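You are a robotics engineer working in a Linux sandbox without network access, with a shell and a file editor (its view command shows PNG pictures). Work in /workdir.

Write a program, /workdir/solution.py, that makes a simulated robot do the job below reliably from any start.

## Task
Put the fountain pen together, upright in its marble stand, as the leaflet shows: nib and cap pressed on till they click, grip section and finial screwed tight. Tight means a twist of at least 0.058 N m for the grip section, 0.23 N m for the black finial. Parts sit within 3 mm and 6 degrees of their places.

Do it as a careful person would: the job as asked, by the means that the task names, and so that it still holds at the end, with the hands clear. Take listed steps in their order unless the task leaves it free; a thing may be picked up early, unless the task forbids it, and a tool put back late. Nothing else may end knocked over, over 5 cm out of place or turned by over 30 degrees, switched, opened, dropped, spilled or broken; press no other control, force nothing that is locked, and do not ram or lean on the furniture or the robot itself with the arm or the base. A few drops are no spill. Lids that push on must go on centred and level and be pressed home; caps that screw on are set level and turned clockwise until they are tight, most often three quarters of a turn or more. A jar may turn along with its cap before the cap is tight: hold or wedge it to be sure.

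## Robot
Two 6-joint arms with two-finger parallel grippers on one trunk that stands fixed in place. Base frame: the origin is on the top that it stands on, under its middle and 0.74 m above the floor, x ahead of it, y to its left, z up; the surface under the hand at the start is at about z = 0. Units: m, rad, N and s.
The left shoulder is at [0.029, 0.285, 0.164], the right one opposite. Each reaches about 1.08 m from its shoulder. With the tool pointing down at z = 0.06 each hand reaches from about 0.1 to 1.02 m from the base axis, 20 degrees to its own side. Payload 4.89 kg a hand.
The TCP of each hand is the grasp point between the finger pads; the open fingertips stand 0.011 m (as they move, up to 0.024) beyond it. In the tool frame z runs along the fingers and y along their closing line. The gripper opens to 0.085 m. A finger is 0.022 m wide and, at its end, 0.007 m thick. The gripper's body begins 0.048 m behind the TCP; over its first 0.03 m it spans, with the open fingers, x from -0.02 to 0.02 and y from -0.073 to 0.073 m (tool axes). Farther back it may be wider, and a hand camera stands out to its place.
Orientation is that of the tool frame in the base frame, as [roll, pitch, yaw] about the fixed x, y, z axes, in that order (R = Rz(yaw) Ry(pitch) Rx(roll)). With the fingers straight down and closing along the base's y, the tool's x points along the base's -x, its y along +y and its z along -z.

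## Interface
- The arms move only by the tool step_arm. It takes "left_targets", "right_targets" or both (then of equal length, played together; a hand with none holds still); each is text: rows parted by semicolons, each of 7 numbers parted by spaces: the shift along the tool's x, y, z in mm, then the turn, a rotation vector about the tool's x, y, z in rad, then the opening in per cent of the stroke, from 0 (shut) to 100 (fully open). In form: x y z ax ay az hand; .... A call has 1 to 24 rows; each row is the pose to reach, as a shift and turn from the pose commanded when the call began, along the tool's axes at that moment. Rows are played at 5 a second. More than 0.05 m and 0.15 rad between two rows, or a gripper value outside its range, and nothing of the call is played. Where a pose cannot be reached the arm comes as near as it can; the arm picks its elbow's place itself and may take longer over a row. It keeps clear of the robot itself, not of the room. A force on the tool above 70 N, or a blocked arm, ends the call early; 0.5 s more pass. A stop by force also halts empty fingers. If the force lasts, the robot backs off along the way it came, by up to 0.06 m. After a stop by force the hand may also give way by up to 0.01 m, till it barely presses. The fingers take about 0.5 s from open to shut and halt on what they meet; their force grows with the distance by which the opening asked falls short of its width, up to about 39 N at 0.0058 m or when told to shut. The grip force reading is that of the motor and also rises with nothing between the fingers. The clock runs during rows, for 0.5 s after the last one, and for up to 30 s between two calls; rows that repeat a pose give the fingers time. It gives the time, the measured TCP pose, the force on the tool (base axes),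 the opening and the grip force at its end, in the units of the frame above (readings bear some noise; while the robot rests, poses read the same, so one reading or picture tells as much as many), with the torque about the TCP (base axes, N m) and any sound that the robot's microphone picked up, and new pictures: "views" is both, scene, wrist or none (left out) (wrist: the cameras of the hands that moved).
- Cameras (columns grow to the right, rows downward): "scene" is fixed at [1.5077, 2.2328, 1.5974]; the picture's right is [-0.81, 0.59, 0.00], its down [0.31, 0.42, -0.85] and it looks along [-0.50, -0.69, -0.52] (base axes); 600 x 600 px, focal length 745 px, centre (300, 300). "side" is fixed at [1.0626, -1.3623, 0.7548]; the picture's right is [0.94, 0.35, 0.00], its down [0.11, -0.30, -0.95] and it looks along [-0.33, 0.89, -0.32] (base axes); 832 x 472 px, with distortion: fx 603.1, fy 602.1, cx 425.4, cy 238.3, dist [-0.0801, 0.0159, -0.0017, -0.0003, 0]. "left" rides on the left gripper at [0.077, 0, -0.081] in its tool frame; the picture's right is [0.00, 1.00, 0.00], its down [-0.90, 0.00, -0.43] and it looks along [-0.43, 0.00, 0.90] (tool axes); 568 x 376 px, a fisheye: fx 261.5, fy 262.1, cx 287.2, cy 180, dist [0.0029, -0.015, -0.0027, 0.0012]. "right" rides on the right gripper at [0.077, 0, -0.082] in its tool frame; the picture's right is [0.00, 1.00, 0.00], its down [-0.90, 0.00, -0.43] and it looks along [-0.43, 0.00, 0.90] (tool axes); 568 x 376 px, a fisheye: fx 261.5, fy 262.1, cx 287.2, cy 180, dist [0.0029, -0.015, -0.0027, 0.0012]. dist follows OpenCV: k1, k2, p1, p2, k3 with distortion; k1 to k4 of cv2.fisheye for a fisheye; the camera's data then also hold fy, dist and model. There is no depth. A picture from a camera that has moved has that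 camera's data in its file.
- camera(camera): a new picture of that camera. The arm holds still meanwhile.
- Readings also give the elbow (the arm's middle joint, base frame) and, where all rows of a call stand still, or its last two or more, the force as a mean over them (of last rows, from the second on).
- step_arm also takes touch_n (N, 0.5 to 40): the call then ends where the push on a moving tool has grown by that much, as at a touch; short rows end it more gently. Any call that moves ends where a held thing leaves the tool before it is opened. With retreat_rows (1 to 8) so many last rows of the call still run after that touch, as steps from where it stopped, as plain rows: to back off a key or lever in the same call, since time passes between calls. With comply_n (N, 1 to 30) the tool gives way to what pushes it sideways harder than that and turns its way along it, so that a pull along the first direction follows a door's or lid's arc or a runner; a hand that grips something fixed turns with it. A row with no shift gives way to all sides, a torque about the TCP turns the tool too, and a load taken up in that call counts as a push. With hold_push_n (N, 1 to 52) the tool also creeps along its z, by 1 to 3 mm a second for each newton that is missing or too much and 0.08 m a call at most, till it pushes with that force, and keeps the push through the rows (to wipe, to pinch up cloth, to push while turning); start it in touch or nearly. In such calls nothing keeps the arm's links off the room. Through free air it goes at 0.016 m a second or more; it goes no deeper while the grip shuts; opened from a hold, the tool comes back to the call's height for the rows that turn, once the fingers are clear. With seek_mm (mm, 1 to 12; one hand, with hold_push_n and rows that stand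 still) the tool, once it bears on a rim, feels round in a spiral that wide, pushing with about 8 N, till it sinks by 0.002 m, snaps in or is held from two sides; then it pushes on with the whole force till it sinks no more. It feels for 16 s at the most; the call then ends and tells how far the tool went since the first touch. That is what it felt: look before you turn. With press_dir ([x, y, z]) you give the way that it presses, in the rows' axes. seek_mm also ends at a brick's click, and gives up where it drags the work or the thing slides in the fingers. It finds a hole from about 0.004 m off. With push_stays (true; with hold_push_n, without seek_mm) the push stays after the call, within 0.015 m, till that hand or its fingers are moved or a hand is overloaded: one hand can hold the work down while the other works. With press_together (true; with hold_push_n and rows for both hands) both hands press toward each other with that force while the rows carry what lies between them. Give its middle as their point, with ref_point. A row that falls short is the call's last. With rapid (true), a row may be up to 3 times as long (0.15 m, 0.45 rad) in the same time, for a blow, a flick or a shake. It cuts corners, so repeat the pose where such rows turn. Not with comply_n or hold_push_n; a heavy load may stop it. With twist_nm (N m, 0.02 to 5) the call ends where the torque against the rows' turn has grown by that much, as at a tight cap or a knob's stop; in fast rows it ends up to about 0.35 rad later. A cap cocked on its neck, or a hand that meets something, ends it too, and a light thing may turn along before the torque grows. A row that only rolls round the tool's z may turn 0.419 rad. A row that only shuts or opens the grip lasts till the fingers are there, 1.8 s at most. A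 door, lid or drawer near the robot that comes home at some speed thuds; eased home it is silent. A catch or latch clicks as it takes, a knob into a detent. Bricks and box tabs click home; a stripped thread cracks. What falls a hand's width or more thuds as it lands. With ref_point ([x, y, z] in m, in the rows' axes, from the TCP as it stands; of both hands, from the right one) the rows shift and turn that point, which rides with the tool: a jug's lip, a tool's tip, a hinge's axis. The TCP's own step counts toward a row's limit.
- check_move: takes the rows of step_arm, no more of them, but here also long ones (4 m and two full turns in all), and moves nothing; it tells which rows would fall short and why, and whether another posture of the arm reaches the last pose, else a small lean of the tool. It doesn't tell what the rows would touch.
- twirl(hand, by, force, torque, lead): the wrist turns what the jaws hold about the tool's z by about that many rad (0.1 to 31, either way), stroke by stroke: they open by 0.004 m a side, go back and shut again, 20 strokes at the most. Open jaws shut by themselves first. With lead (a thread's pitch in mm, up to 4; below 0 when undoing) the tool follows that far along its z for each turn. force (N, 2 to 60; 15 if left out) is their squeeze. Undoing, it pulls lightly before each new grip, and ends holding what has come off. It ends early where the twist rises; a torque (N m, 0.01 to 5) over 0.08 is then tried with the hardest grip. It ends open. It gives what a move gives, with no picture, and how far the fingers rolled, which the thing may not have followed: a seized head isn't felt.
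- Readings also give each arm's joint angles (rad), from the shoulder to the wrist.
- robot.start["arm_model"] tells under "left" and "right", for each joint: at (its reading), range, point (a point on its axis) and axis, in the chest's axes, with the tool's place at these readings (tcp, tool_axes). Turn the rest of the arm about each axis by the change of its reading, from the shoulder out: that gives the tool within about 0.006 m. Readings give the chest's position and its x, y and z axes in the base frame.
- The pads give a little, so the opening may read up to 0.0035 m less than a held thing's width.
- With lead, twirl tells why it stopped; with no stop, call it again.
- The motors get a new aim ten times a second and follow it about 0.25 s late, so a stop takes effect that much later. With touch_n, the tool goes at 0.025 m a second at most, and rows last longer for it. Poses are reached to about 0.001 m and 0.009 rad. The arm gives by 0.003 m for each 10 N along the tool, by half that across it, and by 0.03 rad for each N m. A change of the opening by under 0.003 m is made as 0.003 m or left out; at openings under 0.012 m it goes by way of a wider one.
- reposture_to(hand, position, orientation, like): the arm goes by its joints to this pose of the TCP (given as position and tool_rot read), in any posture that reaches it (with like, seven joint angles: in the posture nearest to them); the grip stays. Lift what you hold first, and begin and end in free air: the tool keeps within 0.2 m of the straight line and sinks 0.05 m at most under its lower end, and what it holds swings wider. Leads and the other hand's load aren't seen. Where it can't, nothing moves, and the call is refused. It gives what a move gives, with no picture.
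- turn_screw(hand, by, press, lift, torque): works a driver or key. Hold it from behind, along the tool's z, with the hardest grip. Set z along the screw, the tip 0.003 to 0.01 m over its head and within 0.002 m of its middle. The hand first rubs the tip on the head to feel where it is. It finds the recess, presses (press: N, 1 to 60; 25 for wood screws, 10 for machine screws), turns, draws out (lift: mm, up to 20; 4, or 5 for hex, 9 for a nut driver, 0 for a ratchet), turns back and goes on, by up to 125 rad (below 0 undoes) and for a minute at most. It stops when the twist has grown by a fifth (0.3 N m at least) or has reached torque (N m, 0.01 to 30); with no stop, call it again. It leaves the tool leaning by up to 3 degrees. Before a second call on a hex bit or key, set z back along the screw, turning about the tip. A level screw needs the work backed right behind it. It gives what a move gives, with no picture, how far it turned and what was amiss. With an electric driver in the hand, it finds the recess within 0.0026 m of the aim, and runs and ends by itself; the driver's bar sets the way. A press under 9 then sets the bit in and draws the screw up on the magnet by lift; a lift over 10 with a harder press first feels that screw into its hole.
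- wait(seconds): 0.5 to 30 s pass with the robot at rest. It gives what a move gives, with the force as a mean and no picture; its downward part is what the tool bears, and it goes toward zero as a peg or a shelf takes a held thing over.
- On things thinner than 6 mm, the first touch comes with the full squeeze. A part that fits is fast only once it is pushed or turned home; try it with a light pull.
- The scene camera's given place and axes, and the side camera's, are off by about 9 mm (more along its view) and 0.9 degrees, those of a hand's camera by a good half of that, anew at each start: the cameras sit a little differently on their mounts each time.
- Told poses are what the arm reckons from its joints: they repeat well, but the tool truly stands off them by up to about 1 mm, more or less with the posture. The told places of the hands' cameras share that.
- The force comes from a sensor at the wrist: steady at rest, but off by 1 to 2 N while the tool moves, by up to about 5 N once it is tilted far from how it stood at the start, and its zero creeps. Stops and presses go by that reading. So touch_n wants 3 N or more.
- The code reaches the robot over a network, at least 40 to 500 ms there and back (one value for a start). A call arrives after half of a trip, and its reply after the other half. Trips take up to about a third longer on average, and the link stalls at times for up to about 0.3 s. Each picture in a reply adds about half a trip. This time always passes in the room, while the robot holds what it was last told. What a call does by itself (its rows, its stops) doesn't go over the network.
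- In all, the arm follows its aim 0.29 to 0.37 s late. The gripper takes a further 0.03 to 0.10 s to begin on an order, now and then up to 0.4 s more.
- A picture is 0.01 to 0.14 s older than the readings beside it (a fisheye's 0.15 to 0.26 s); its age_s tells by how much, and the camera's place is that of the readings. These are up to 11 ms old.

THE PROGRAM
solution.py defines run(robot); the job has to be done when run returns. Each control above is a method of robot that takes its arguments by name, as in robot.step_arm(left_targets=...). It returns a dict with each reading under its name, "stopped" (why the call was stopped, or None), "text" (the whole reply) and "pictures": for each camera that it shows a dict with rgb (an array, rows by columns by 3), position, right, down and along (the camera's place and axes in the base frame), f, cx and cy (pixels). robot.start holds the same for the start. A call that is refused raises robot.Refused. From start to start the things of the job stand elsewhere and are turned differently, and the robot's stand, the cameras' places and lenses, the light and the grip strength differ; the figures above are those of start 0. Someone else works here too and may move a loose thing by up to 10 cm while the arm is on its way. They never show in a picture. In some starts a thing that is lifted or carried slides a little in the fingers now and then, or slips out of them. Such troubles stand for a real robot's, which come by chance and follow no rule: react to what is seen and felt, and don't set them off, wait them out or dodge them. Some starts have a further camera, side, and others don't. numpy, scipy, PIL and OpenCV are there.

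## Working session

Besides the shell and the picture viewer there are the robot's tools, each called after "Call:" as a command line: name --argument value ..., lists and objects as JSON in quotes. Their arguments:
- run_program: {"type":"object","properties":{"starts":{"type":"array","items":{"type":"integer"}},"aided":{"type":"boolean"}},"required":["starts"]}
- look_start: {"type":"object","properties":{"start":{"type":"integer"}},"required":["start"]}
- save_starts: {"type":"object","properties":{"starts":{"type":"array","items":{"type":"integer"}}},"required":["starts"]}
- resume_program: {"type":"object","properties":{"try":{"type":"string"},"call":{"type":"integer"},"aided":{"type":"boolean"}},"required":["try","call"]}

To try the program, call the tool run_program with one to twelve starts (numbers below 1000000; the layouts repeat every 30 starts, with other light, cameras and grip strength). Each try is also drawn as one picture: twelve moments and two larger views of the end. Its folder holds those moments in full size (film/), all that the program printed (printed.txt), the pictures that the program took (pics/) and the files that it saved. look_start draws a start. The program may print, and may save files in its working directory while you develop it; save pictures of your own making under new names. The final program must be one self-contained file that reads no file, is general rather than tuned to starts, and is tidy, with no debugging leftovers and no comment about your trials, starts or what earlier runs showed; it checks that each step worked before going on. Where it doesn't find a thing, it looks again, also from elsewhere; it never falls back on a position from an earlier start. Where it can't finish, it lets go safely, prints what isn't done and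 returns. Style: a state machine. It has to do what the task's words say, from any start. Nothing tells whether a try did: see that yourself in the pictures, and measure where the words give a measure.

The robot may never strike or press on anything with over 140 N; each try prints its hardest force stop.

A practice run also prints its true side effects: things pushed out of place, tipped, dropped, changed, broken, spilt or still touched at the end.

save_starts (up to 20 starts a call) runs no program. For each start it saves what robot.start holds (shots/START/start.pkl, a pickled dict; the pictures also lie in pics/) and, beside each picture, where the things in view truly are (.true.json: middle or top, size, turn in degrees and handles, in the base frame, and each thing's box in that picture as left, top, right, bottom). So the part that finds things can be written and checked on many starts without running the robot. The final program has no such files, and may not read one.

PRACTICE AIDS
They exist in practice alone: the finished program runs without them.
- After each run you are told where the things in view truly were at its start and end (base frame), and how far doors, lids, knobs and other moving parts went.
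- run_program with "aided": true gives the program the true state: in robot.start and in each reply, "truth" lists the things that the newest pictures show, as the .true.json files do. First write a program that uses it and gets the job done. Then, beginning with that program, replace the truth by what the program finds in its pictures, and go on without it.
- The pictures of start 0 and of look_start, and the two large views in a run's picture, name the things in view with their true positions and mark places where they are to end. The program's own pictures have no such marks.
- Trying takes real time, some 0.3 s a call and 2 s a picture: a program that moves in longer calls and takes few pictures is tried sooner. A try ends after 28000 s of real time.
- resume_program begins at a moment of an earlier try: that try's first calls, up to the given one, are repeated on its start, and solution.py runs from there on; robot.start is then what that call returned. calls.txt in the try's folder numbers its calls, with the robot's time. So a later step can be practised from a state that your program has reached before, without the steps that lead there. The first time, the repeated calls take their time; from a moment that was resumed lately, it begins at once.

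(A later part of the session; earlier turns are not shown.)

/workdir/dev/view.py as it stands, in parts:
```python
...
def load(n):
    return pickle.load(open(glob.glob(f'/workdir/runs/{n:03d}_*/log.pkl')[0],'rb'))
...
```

View /workdir/tmp/leaflet.png

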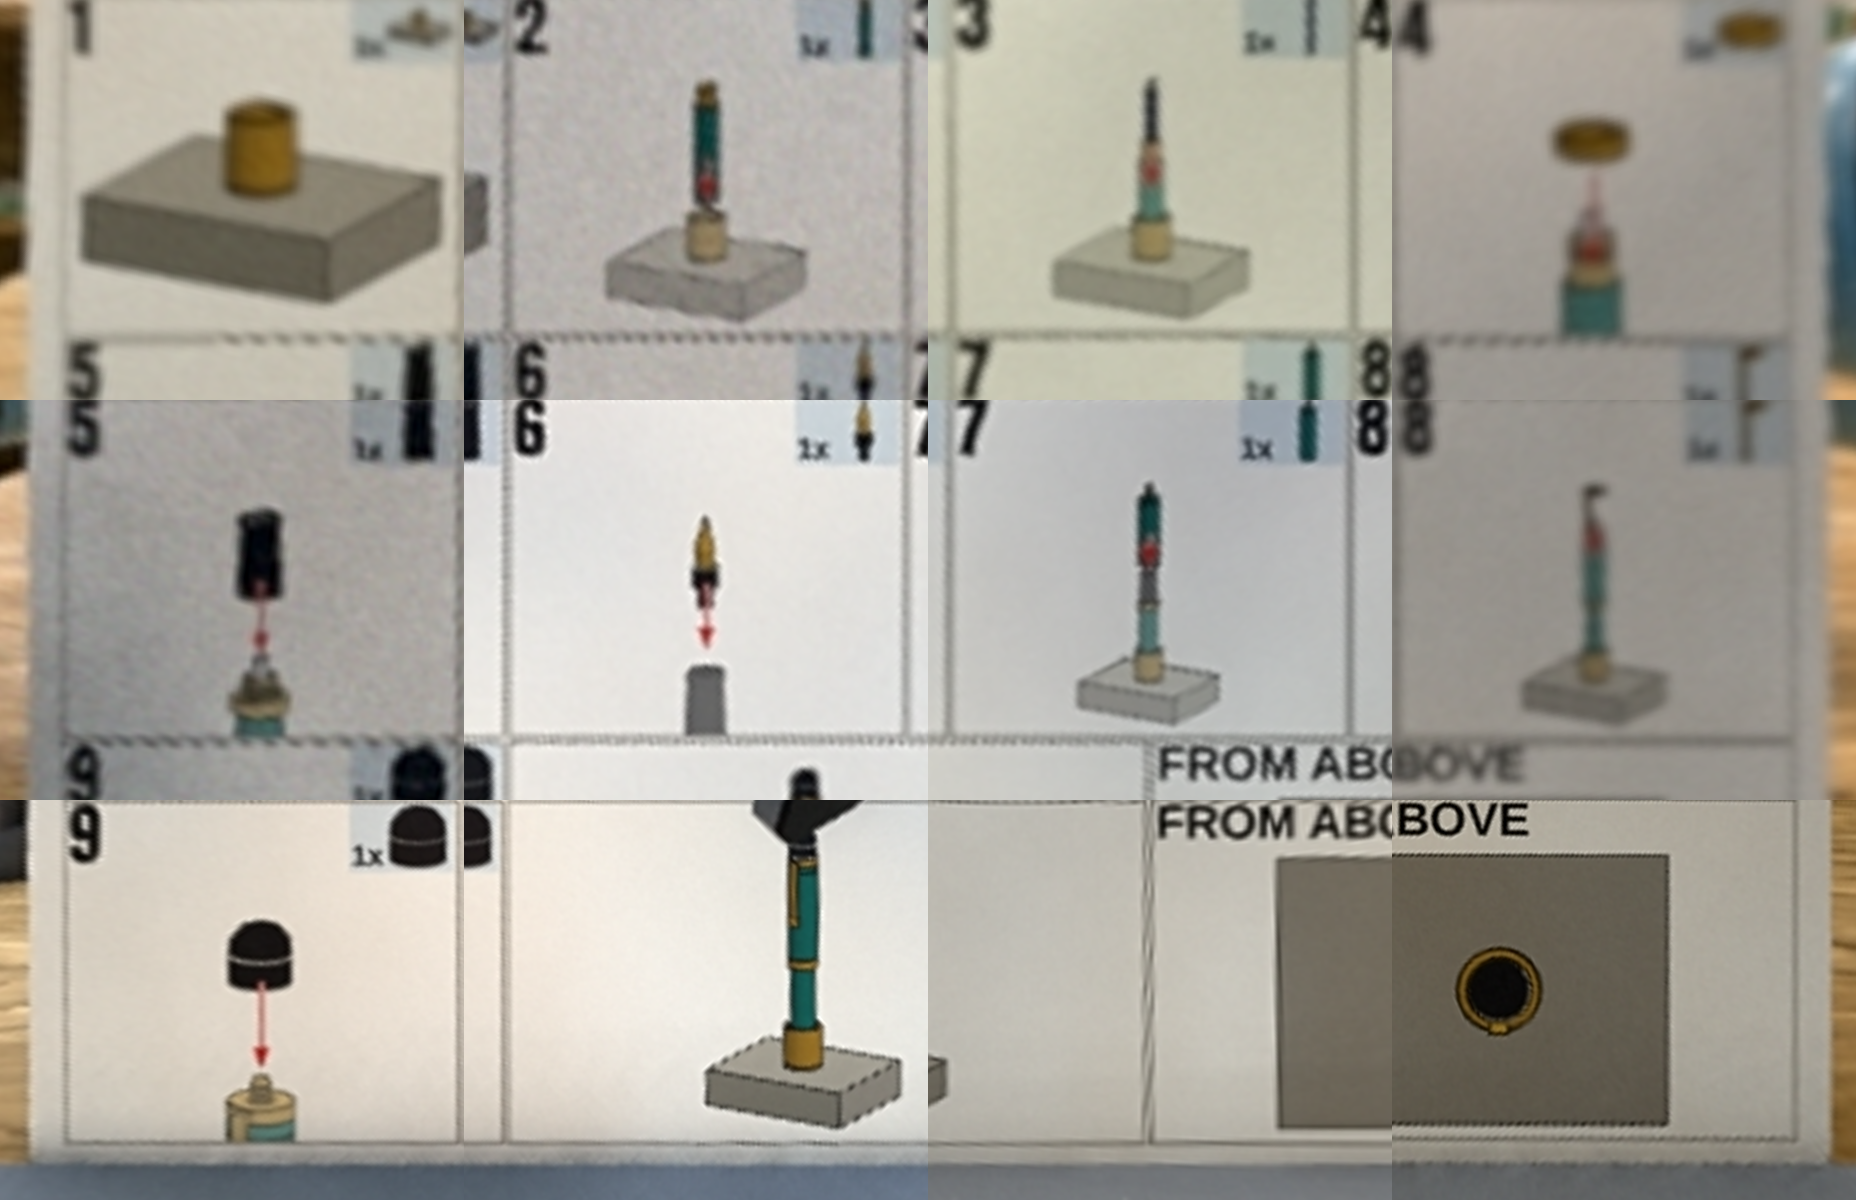

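```bash
cd /workdir/dev; cat > ../tmp/q4.py <<'E'
import pickle,glob,sys,numpy as np
w=lambda a:(a+180)%360-180
for f in sorted(sum([glob.glob(f'/workdir/runs/{r}*/truths.pkl') for r in sys.argv[1:]],[])):
    T=pickle.load(open(f,'rb')); off={}; out=[]; last=None
    for d in T:
        y={t['name']:t['yaw'] for t in d['truth'] or [] if 'yaw' in t and t['centre'][2]>0.06}
        tag=d['tag']
        if tag.split()[0] not in('nib','cap','clip','nial'): continue
        if tag.startswith('nib') and 'FACE' not in tag: continue
        nib=None
        if 'gold nib' in y:
            nib=y['gold nib']
            for k in('pen barrel','grip section'):
                if k in y: off[k]=y[k]-nib
        else:
            for k in('grip section','pen barrel'):
                if k in y and k in off: nib=y[k]-off[k]; break
        if nib is None: continue
        clip=y.get('pocket clip') if tag.startswith('nial') or tag=='clip FACE' else None
        s='%d'%w(nib-90)+('' if clip is None else '/%d'%w(clip-90)); key=tag.split()[0][:3]+tag.split()[1][:3].lower()
        if last and last[0]==key: last[1].append(s)
        else: last=(key,[s]); out.append(last)
    def show(k,v):
        u=[v[0]]
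        for x in v[1:]:
            if x!=u[-1] and '/' in x or ('/' not in v[-1] and x!=u[-1]): u.append(x)
        return k[3:].upper()+' '+(u[-1] if k in('nibfac',) or k[3:] in('fin','pic','ali','sea') else '>'.join(u[:1]+u[1:][-2:]))
    print(f.split('/')[3][4:].replace('start',''),' '.join(('| ' if k[3:]=='fin' else '')+show(k,v) for k,v in out if k[3:] not in('pic','sea')))
E
python ../tmp/q4.py 064 056
```

```text
61 FAC 0 | FIN 0 ALI 0 VER 0 PRE 0 | FIN 0 ALI 0 VER 0 FAC 0/0 | FIN 0/0 ALI 0/0 VER 0/0 REF 0/0 HOL 0/0 SCR 0/0>-1/0>-1/-1 SQU -4/-4>0/1
62 FAC 2 | FIN 2 ALI 2 VER 2 PRE 2 | FIN 1 ALI 1 VER 1 FAC 1/-30>1/0 | FIN 1/0 ALI 1/0 | FIN 1/0 ALI 1/0 | FIN 1/0 ALI 1/0 | FIN 1/0 ALI 1/0 VER 1/0 REF 1/0 HOL 1/0 SCR 1/-2>0/-3>-1/-4 SQU -9/-13>4/0
66 FAC 1 | FIN 1 ALI 1 VER 1 PRE 1 | FIN 1 ALI 1 VER 1 FAC 1/11>1/0 | FIN 1/0 ALI 1/0 VER 1/0 REF 1/0 HOL 1/0 SCR 1/0>1/1>2/1 SQU 2/1
67 FAC 0 | FIN 0 ALI 0 VER 0 PRE 0 | FIN 0 ALI 0 VER 0 FAC 0/9>0/0 | FIN 0/0 ALI 0/0 VER 0/-1 REF 0/-1 HOL 0/-1 SCR 0/-1 SQU -18/-19>1/0
68 FAC 0 | FIN 0 ALI 0 VER 0 PRE 0 | FIN 0 ALI 0 VER 0 FAC 0/-2 | FIN 0/-2 ALI 0/-2 VER 1/-2 REF 1/-2 HOL 1/-2 SCR 1/-1>1/0>2/0 SQU 2/0
69 FAC 0 | FIN 0 ALI 0 VER 1 PRE 1 | FIN 1 ALI 1 VER 1 FAC 1/0 | FIN 1/0 ALI 1/0 VER 14/6 REF 14/6>14/1 HOL 14/1 SCR 14/1>14/0 SQU 12/-3>15/0
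71 FAC 0 | FIN 0 ALI 0 VER 0 PRE 0 | FIN 0 | FIN 0 ALI 0 VER 0 FAC 0/154>0/45>0/0 | FIN 0/0 ALI 0/0 VER 0/0 REF 0/0>0/2 HOL 0/2 SCR 0/2>0/1 SQU -3/-2>0/1
72 FAC -1 | FIN -1 ALI -1 VER -1 PRE -1 | FIN -1 ALI -1 VER -1 FAC -1/105>-1/15>-1/1 | FIN -1/1 | FIN -1/1 ALI -1/1 VER -1/-1 REF -1/-1 HOL -1/-1 SCR -1/-1>0/0 SQU 1/0
76 FAC 0 | FIN 0 ALI 0 VER 0 PRE 0 | FIN 0 ALI 0 VER 0 FAC 0/11>0/-1 | FIN 0/-1 ALI 0/-1 VER 0/-1 REF 0/-1>0/-4>0/-6 HOL 0/-6 SCR 0/-5>1/-5 SQU 1/-5>6/0
78 FAC -1 | FIN -1 ALI -1 VER -1 PRE -1 | FIN -1 ALI -1 VER -1 FAC -1/-15>-1/0 | FIN -1/0 ALI -1/0 VER -1/0 REF -1/0 HOL -1/0 SCR -1/0>-2/0 SQU -14/-13>-1/0
84 FAC 0 | FIN 0 ALI 0 VER 0 PRE 0 | FIN -1 ALI -1 VER -1 FAC -1/1 | FIN -1/1 ALI -1/1 VER -1/1 REF -1/1 HOL -1/1 SCR -1/1>-2/0 SQU -4/-2>-2/0
88 FAC 0 | FIN 0 ALI 0 VER 0 PRE 0 | FIN 0 ALI 0 VER 0 FAC 0/-30>0/1 | FIN 0/1 ALI 0/1 VER 14/-4 REF 14/-4>14/2 HOL 14/2 SCR 14/0>13/-1>12/-2 SQU 6/-9>16/1
100 
102 FAC -1 | FIN -1 | FIN -1 ALI -1 VER -1 PRE -1 | FIN -1 ALI -1 VER -1 FAC -1/105>-1/16>-1/0 | FIN -1/0 | FIN -1/0 ALI -1/0 STE -1/0 VER -1/-1 REF -1/-1 HOL -1/-1 SCR -1/-1>-2/-2 SQU -13/-13>0/0
103 FAC 2 | FIN 2 ALI 2 VER 2 PRE 2 | FIN 2 ALI 2 VER 2 FAC 2/11>2/0 | FIN 2/0 | FIN 2/0 ALI 2/0 STE 2/0 VER 2/0 REF 2/0 HOL 2/0 SCR 2/0>3/0>3/1 SQU 5/2
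106 
111 FAC 0 | FIN 0 ALI 0 VER 0 PRE 0 | FIN 0 | FIN 0 | FIN 0 ALI 0 VER 0 FAC 0/12>0/-1 | FIN 0/-1 ALI 0/-1 STE 0/-1 VER 0/-1 REF 0/-1 HOL 0/-1 SCR 0/-1>-1/-1 SQU -8/-9>0/-1
114 FAC 0 | FIN 0 ALI 0 VER 0 PRE 0 | FIN 0 ALI 0 VER 0 FAC 0/-1 | FIN 0/-1 ALI 0/-1 STE 0/-1 VER 0/0 REF 0/0 HOL 0/0 SCR 1/8>0/7 SQU 2/9>-7/1
116 FAC -1 | FIN -1 ALI -1 VER -1 PRE -1 | FIN 0 ALI 0 VER 0 FAC 0/20>0/0 | FIN 0/0 | FIN 0/0 ALI 0/0 STE 0/0 VER 0/0 REF 0/0 HOL 0/0 SCR 0/0>0/1>1/1 SQU 4/4>1/0
119 FAC -2 | FIN -2 ALI -2 VER -2 PRE -2 | FIN -2 ALI -1 VER -1 FAC -1/1 | FIN -1/1 ALI -1/1 STE -1/1 VER 1/4 REF 1/4>1/0 HOL 1/0 SCR 1/0>2/1 SQU 5/4>1/0
81 FAC 0 | FIN 0 ALI 0 VER 0 PRE 0 | FIN 0 ALI 0 VER 0 FAC 0/-165>0/-1 | FIN 0/-1 ALI 0/-1 STE 0/-1 VER 0/-5 REF 0/-5>0/-1 HOL 0/-1 SCR 0/-1>-1/-2 SQU -8/-9>1/-1
92 FAC 0 | FIN 0 ALI 0 VER 0 PRE 0 | FIN 0 ALI 0 VER 0 FAC 0/-28>0/-1 | FIN 0/-1 ALI 0/-1 STE 0/-1 VER 1/-1 REF 1/-1 HOL 1/-1 SCR 1/-1 SQU 1/-2>3/0
93 FAC 1 | FIN 1 ALI 1 VER 1 PRE 1 | FIN 1 ALI 1 VER 1 FAC 1/-29>1/3 | FIN 1/3 | FIN 1/3 ALI 1/3 STE 1/3 VER 1/3 REF 1/3 HOL 1/3 SCR 1/3>1/2>0/1 SQU -4/-3>1/2
97 FAC 0 | FIN 0 ALI 0 VER 1 PRE 1 | FIN 0 ALI 0 VER 0 FAC 0/10>1/0 | FIN 1/0 ALI 1/0 STE 1/0 VER 3/11 REF 3/11>3/-1 HOL 3/-1 SCR 3/-1 SQU -16/-21>3/-1
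```

```bash
cd /workdir; ls runs/065_start123/pics | grep png | tr '\n' ' ' | sed 's/.png//g; s/_left/L/g; s/_right/R/g'; cat runs/065_start123/pics/$(ls runs/065_start123/pics | grep json | tail -1); sed -n '/^class View/,/^def expected_edges/p' src/s30_view.py; tail -130 runs/065_start123/calls.txt | awk '{printf "%s:%s%s ", $1,$2,substr($4,1,1)}'
```

```text
000L 000R 000_scene 000_side 002L 005R 009L 011L 014L 016L 020R 023R 026R 028R 031R 034R 037R 048L 049R 053L 054R 063L 064R 071R 075R 077R 087L 088R 092L 093R 104L 105R 110R 112R 114R 124L 125R 128L 129R 141L 142R 147L 149L 151L 161L 162R 165L 166R 183L 184R 190L 191R 198L 199R 225L 226R 262L 264L 266L 275L 276R 280L 281R 293L 294R 300L 301R 319L 320R 334L 335R 337L 339L 343L 353L 354R 357L 358R 363L 364R 367L 368R 388L 391L 394L 403L 404R 407L 408R 415L 416R 419L 420R 439L 440R 445L 447L 450L 461R 465R 467R 475L 476R 479L 480R 485L 486R 497L 498R 501L 502R 512L 513R 519L 520R 525L 526R 553L 554R 581L 582R 609L 610R {"position": [0.3889, -0.0897, 0.314], "right": [-0.5008, 0.8656, -0.0014], "down": [0.7832, 0.4538, 0.4251], "along": [0.3686, 0.2118, -0.9052], "f": 261.5, "cx": 287.2, "cy": 180.0, "fy": 262.1, "dist": [0.0029, -0.015, -0.0027, 0.0012], "model": "fisheye", "age_s": 0.203}class View:
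    """One picture, with its lens, the camera's pose and how the hands stood."""

    def __init__(self, picture, hand, tools, widths):
        self.hand, self.tools, self.widths = hand, tools, widths
        self.rgb = np.asarray(picture["rgb"], np.float32)
        self.focal = np.array([picture["f"], picture.get("fy", picture["f"])])
        self.centre = np.array([picture["cx"], picture["cy"]])
        self.dist = np.asarray(picture["dist"], float)
        self.T = pose(picture["position"], axes(picture["along"], picture["right"]))
        self.image = self.maps = self.broad = None
        self.size = np.array(self.rgb.shape[1::-1])

    def bend(self, theta):
        s = theta * theta
        k = self.dist
        return theta * (1 + s * (k[0] + s * (k[1] + s * (k[2] + s * k[3]))))

    def pixel(self, local):
        r = np.hypot(local[..., 0], local[..., 1]) + 1e-12
        return self.centre + self.focal * local[..., :2] * (self.bend(np.arctan2(r, local[..., 2])) / r)[..., None]

    def project(self, points):
        return self.pixel(apply(inv(self.T), points))

    def rays(self, pixels):
        xy = (pixels - self.centre) / self.focal
        r = np.hypot(xy[..., 0], xy[..., 1]) + 1e-12
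        table = np.linspace(0, 1.4, 400)
        theta = np.interp(r, self.bend(table), table)
        local = np.concatenate([xy * (np.sin(theta) / r)[..., None], np.cos(theta)[..., None]], -1)
        return local @ self.T[:3, :3].T

    def shows(self, pixels, border=4):
        """Which pixels lie inside the picture and its image circle."""
        inside = ((pixels > border) & (pixels < self.size - 1 - border)).all(-1)
        return inside & (np.linalg.norm(pixels - self.centre, axis=-1) < 0.49 * self.size[0] - border)

    def balance(self, points, grey=None):
        """Scale the colours so that the mat, on which most of some points lie, reads (1, 1, 1).

        grey is the mat's colour in this camera's last picture; the new one is given back."""
        pixels = self.project(points)
        column, row = pixels[self.shows(pixels)].astype(int).T
        rgb = cv2.blur(self.rgb, (3, 3))[row, column] + 1
        rgb = rgb[rgb[:, 1] > 45]
        chroma = np.log(rgb / rgb[:, 1:2])
        if grey is None:
            blueness = chroma[:, 2] - chroma[:, 0]
            like = blueness > np.percentile(blueness, 85) - 0.1 if len(rgb) else blueness > 0
        else:
            like = np.abs(chroma - np.log(grey / grey[1])).max(1) < 0.07
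        if like.sum() > 40:
            grey = np.exp(np.median(chroma[like], axis=0)) * np.percentile(rgb[like, 1], 60)
        self.develop(np.full(3, 128.0) if grey is None else grey)
        return grey

    def develop(self, grey):
        self.image = (self.rgb / grey).astype(np.float32)
        self.maps = likeness(self.image)
        reach = 0.02 * self.focal[0] / max(self.T[2, 3], 0.1) / 4
        self.broad = np.array([cv2.GaussianBlur(cv2.resize(m, tuple(self.size // 4 + 1), interpolation=cv2.INTER_AREA),
                                                (0, 0), reach) for m in self.maps])

    def hands(self):
        return [(hand_shape(self.widths[hand]), self.tools[hand]) for hand in HANDS]

    def clear_depth(self, bodies):
        """For each pixel, how far the view is clear of some bodies; not at all, outside the picture."""
        coarse = np.dstack(np.meshgrid(np.arange(1.5, self.size[0], 4), np.arange(1.5, self.size[1], 4)))
        depth = trace(bodies, self.T[:3, 3], self.rays(coarse).reshape(-1, 3))[0].reshape(coarse.shape[:2])
        depth = np.where(self.shows(coarse), np.minimum(depth, FAR), 0)
        return cv2.erode(cv2.resize(depth, tuple(self.size), interpolation=cv2.INTER_NEAREST), np.ones((3, 3)))

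    def sample(self, pixels):
        pixels = pixels.astype(np.float32)
        return cv2.remap(self.image, pixels[..., 0], pixels[..., 1], cv2.INTER_LINEAR,
                         borderMode=cv2.BORDER_REPLICATE)


def expected_edges(view, bodies, count):
429:985.4s 430:985.8c 431:986.3c 432:989.1s 433:990.2s 434:995.7s 435:998.0s 436:998.3c 437:998.9c 438:1001.4s 439:1002.5s 440:1005.5s 441:1007.1s 442:1008.9s 443:1010.4s 444:1012.4s 445:1013.9s 446:1015.7s 447:1016.0c 448:1016.5c 449:1022.2s 450:1025.4s 451:1025.8c 452:1026.3c 453:1037.5s 454:1038.6s 455:1039.8s 456:1042.7s 457:1044.3s 458:1045.8s 459:1047.4s 460:1049.1s 461:1050.9s 462:1051.2c 463:1051.8c 464:1060.3s 465:1063.9s 466:1070.2s 467:1073.7s 468:1074.1c 469:1074.6c 470:1077.0s 471:1078.2s 472:1081.1s 473:1082.8s 474:1083.2c 475:1083.7c 476:1086.2s 477:1087.3s 478:1088.5s 479:1089.6s 480:1090.8s 481:1092.0s 482:1093.1s 483:1094.2s 484:1095.4s 485:1096.6s 486:1097.7s 487:1100.1s 488:1101.6s 489:1104.2s 490:1107.9s 491:1110.4s 492:1114.2s 493:1117.1s 494:1120.8s 495:1123.8s 496:1127.5s 497:1130.0s 498:1133.8s 499:1135.3s 500:1136.9s 501:1137.2c 502:1137.8c 503:1140.5s 504:1141.6s 505:1142.8s 506:1143.9s 507:1145.1s 508:1146.2s 509:1147.4s 510:1148.5s 511:1149.7s 512:1150.9s 513:1152.0s 514:1154.6s 515:1156.1s 516:1158.7s 517:1162.2s 518:1164.7s 519:1168.5s 520:1171.4s 521:1175.2s 522:1177.7s 523:1181.5s 524:1184.0s 525:1187.8s 526:1189.3s 527:1190.9s 528:1191.2c 529:1191.7c 530:1194.4s 531:1195.6s 532:1196.7s 533:1197.9s 534:1199.0s 535:1200.2s 536:1201.3s 537:1203.7s 538:1205.3s 539:1208.3s 540:1212.0s 541:1214.6s 542:1218.3s 543:1221.3s 544:1225.0s 545:1226.6s 546:1229.5s 547:1235.3s 548:1238.0s 549:1239.5s 550:1241.1s 551:1242.6s 552:1244.4s 553:1246.2s 554:1249.4s 555:1249.8c 556:1250.3c 557:1264.4s 558:1268.0s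 
```

```bash
cd /workdir; ls; wc -l src/*.py; cmp solution.py tmp/solution_065.py && echo same
```

```text
dev
pics
runs
shots
solution.py
src
start0
tmp
truth.txt
   125 src/s00_head.py
   143 src/s10_shape.py
   148 src/s20_things.py
   232 src/s30_view.py
   146 src/s40_arm.py
   111 src/s50_rig.py
   171 src/s60_plan.py
   282 src/s70_find.py
    63 src/s75_pen.py
   326 src/s80_grasp.py
   202 src/s85_work.py
   463 src/s90_job.py
  2412 total
same
```

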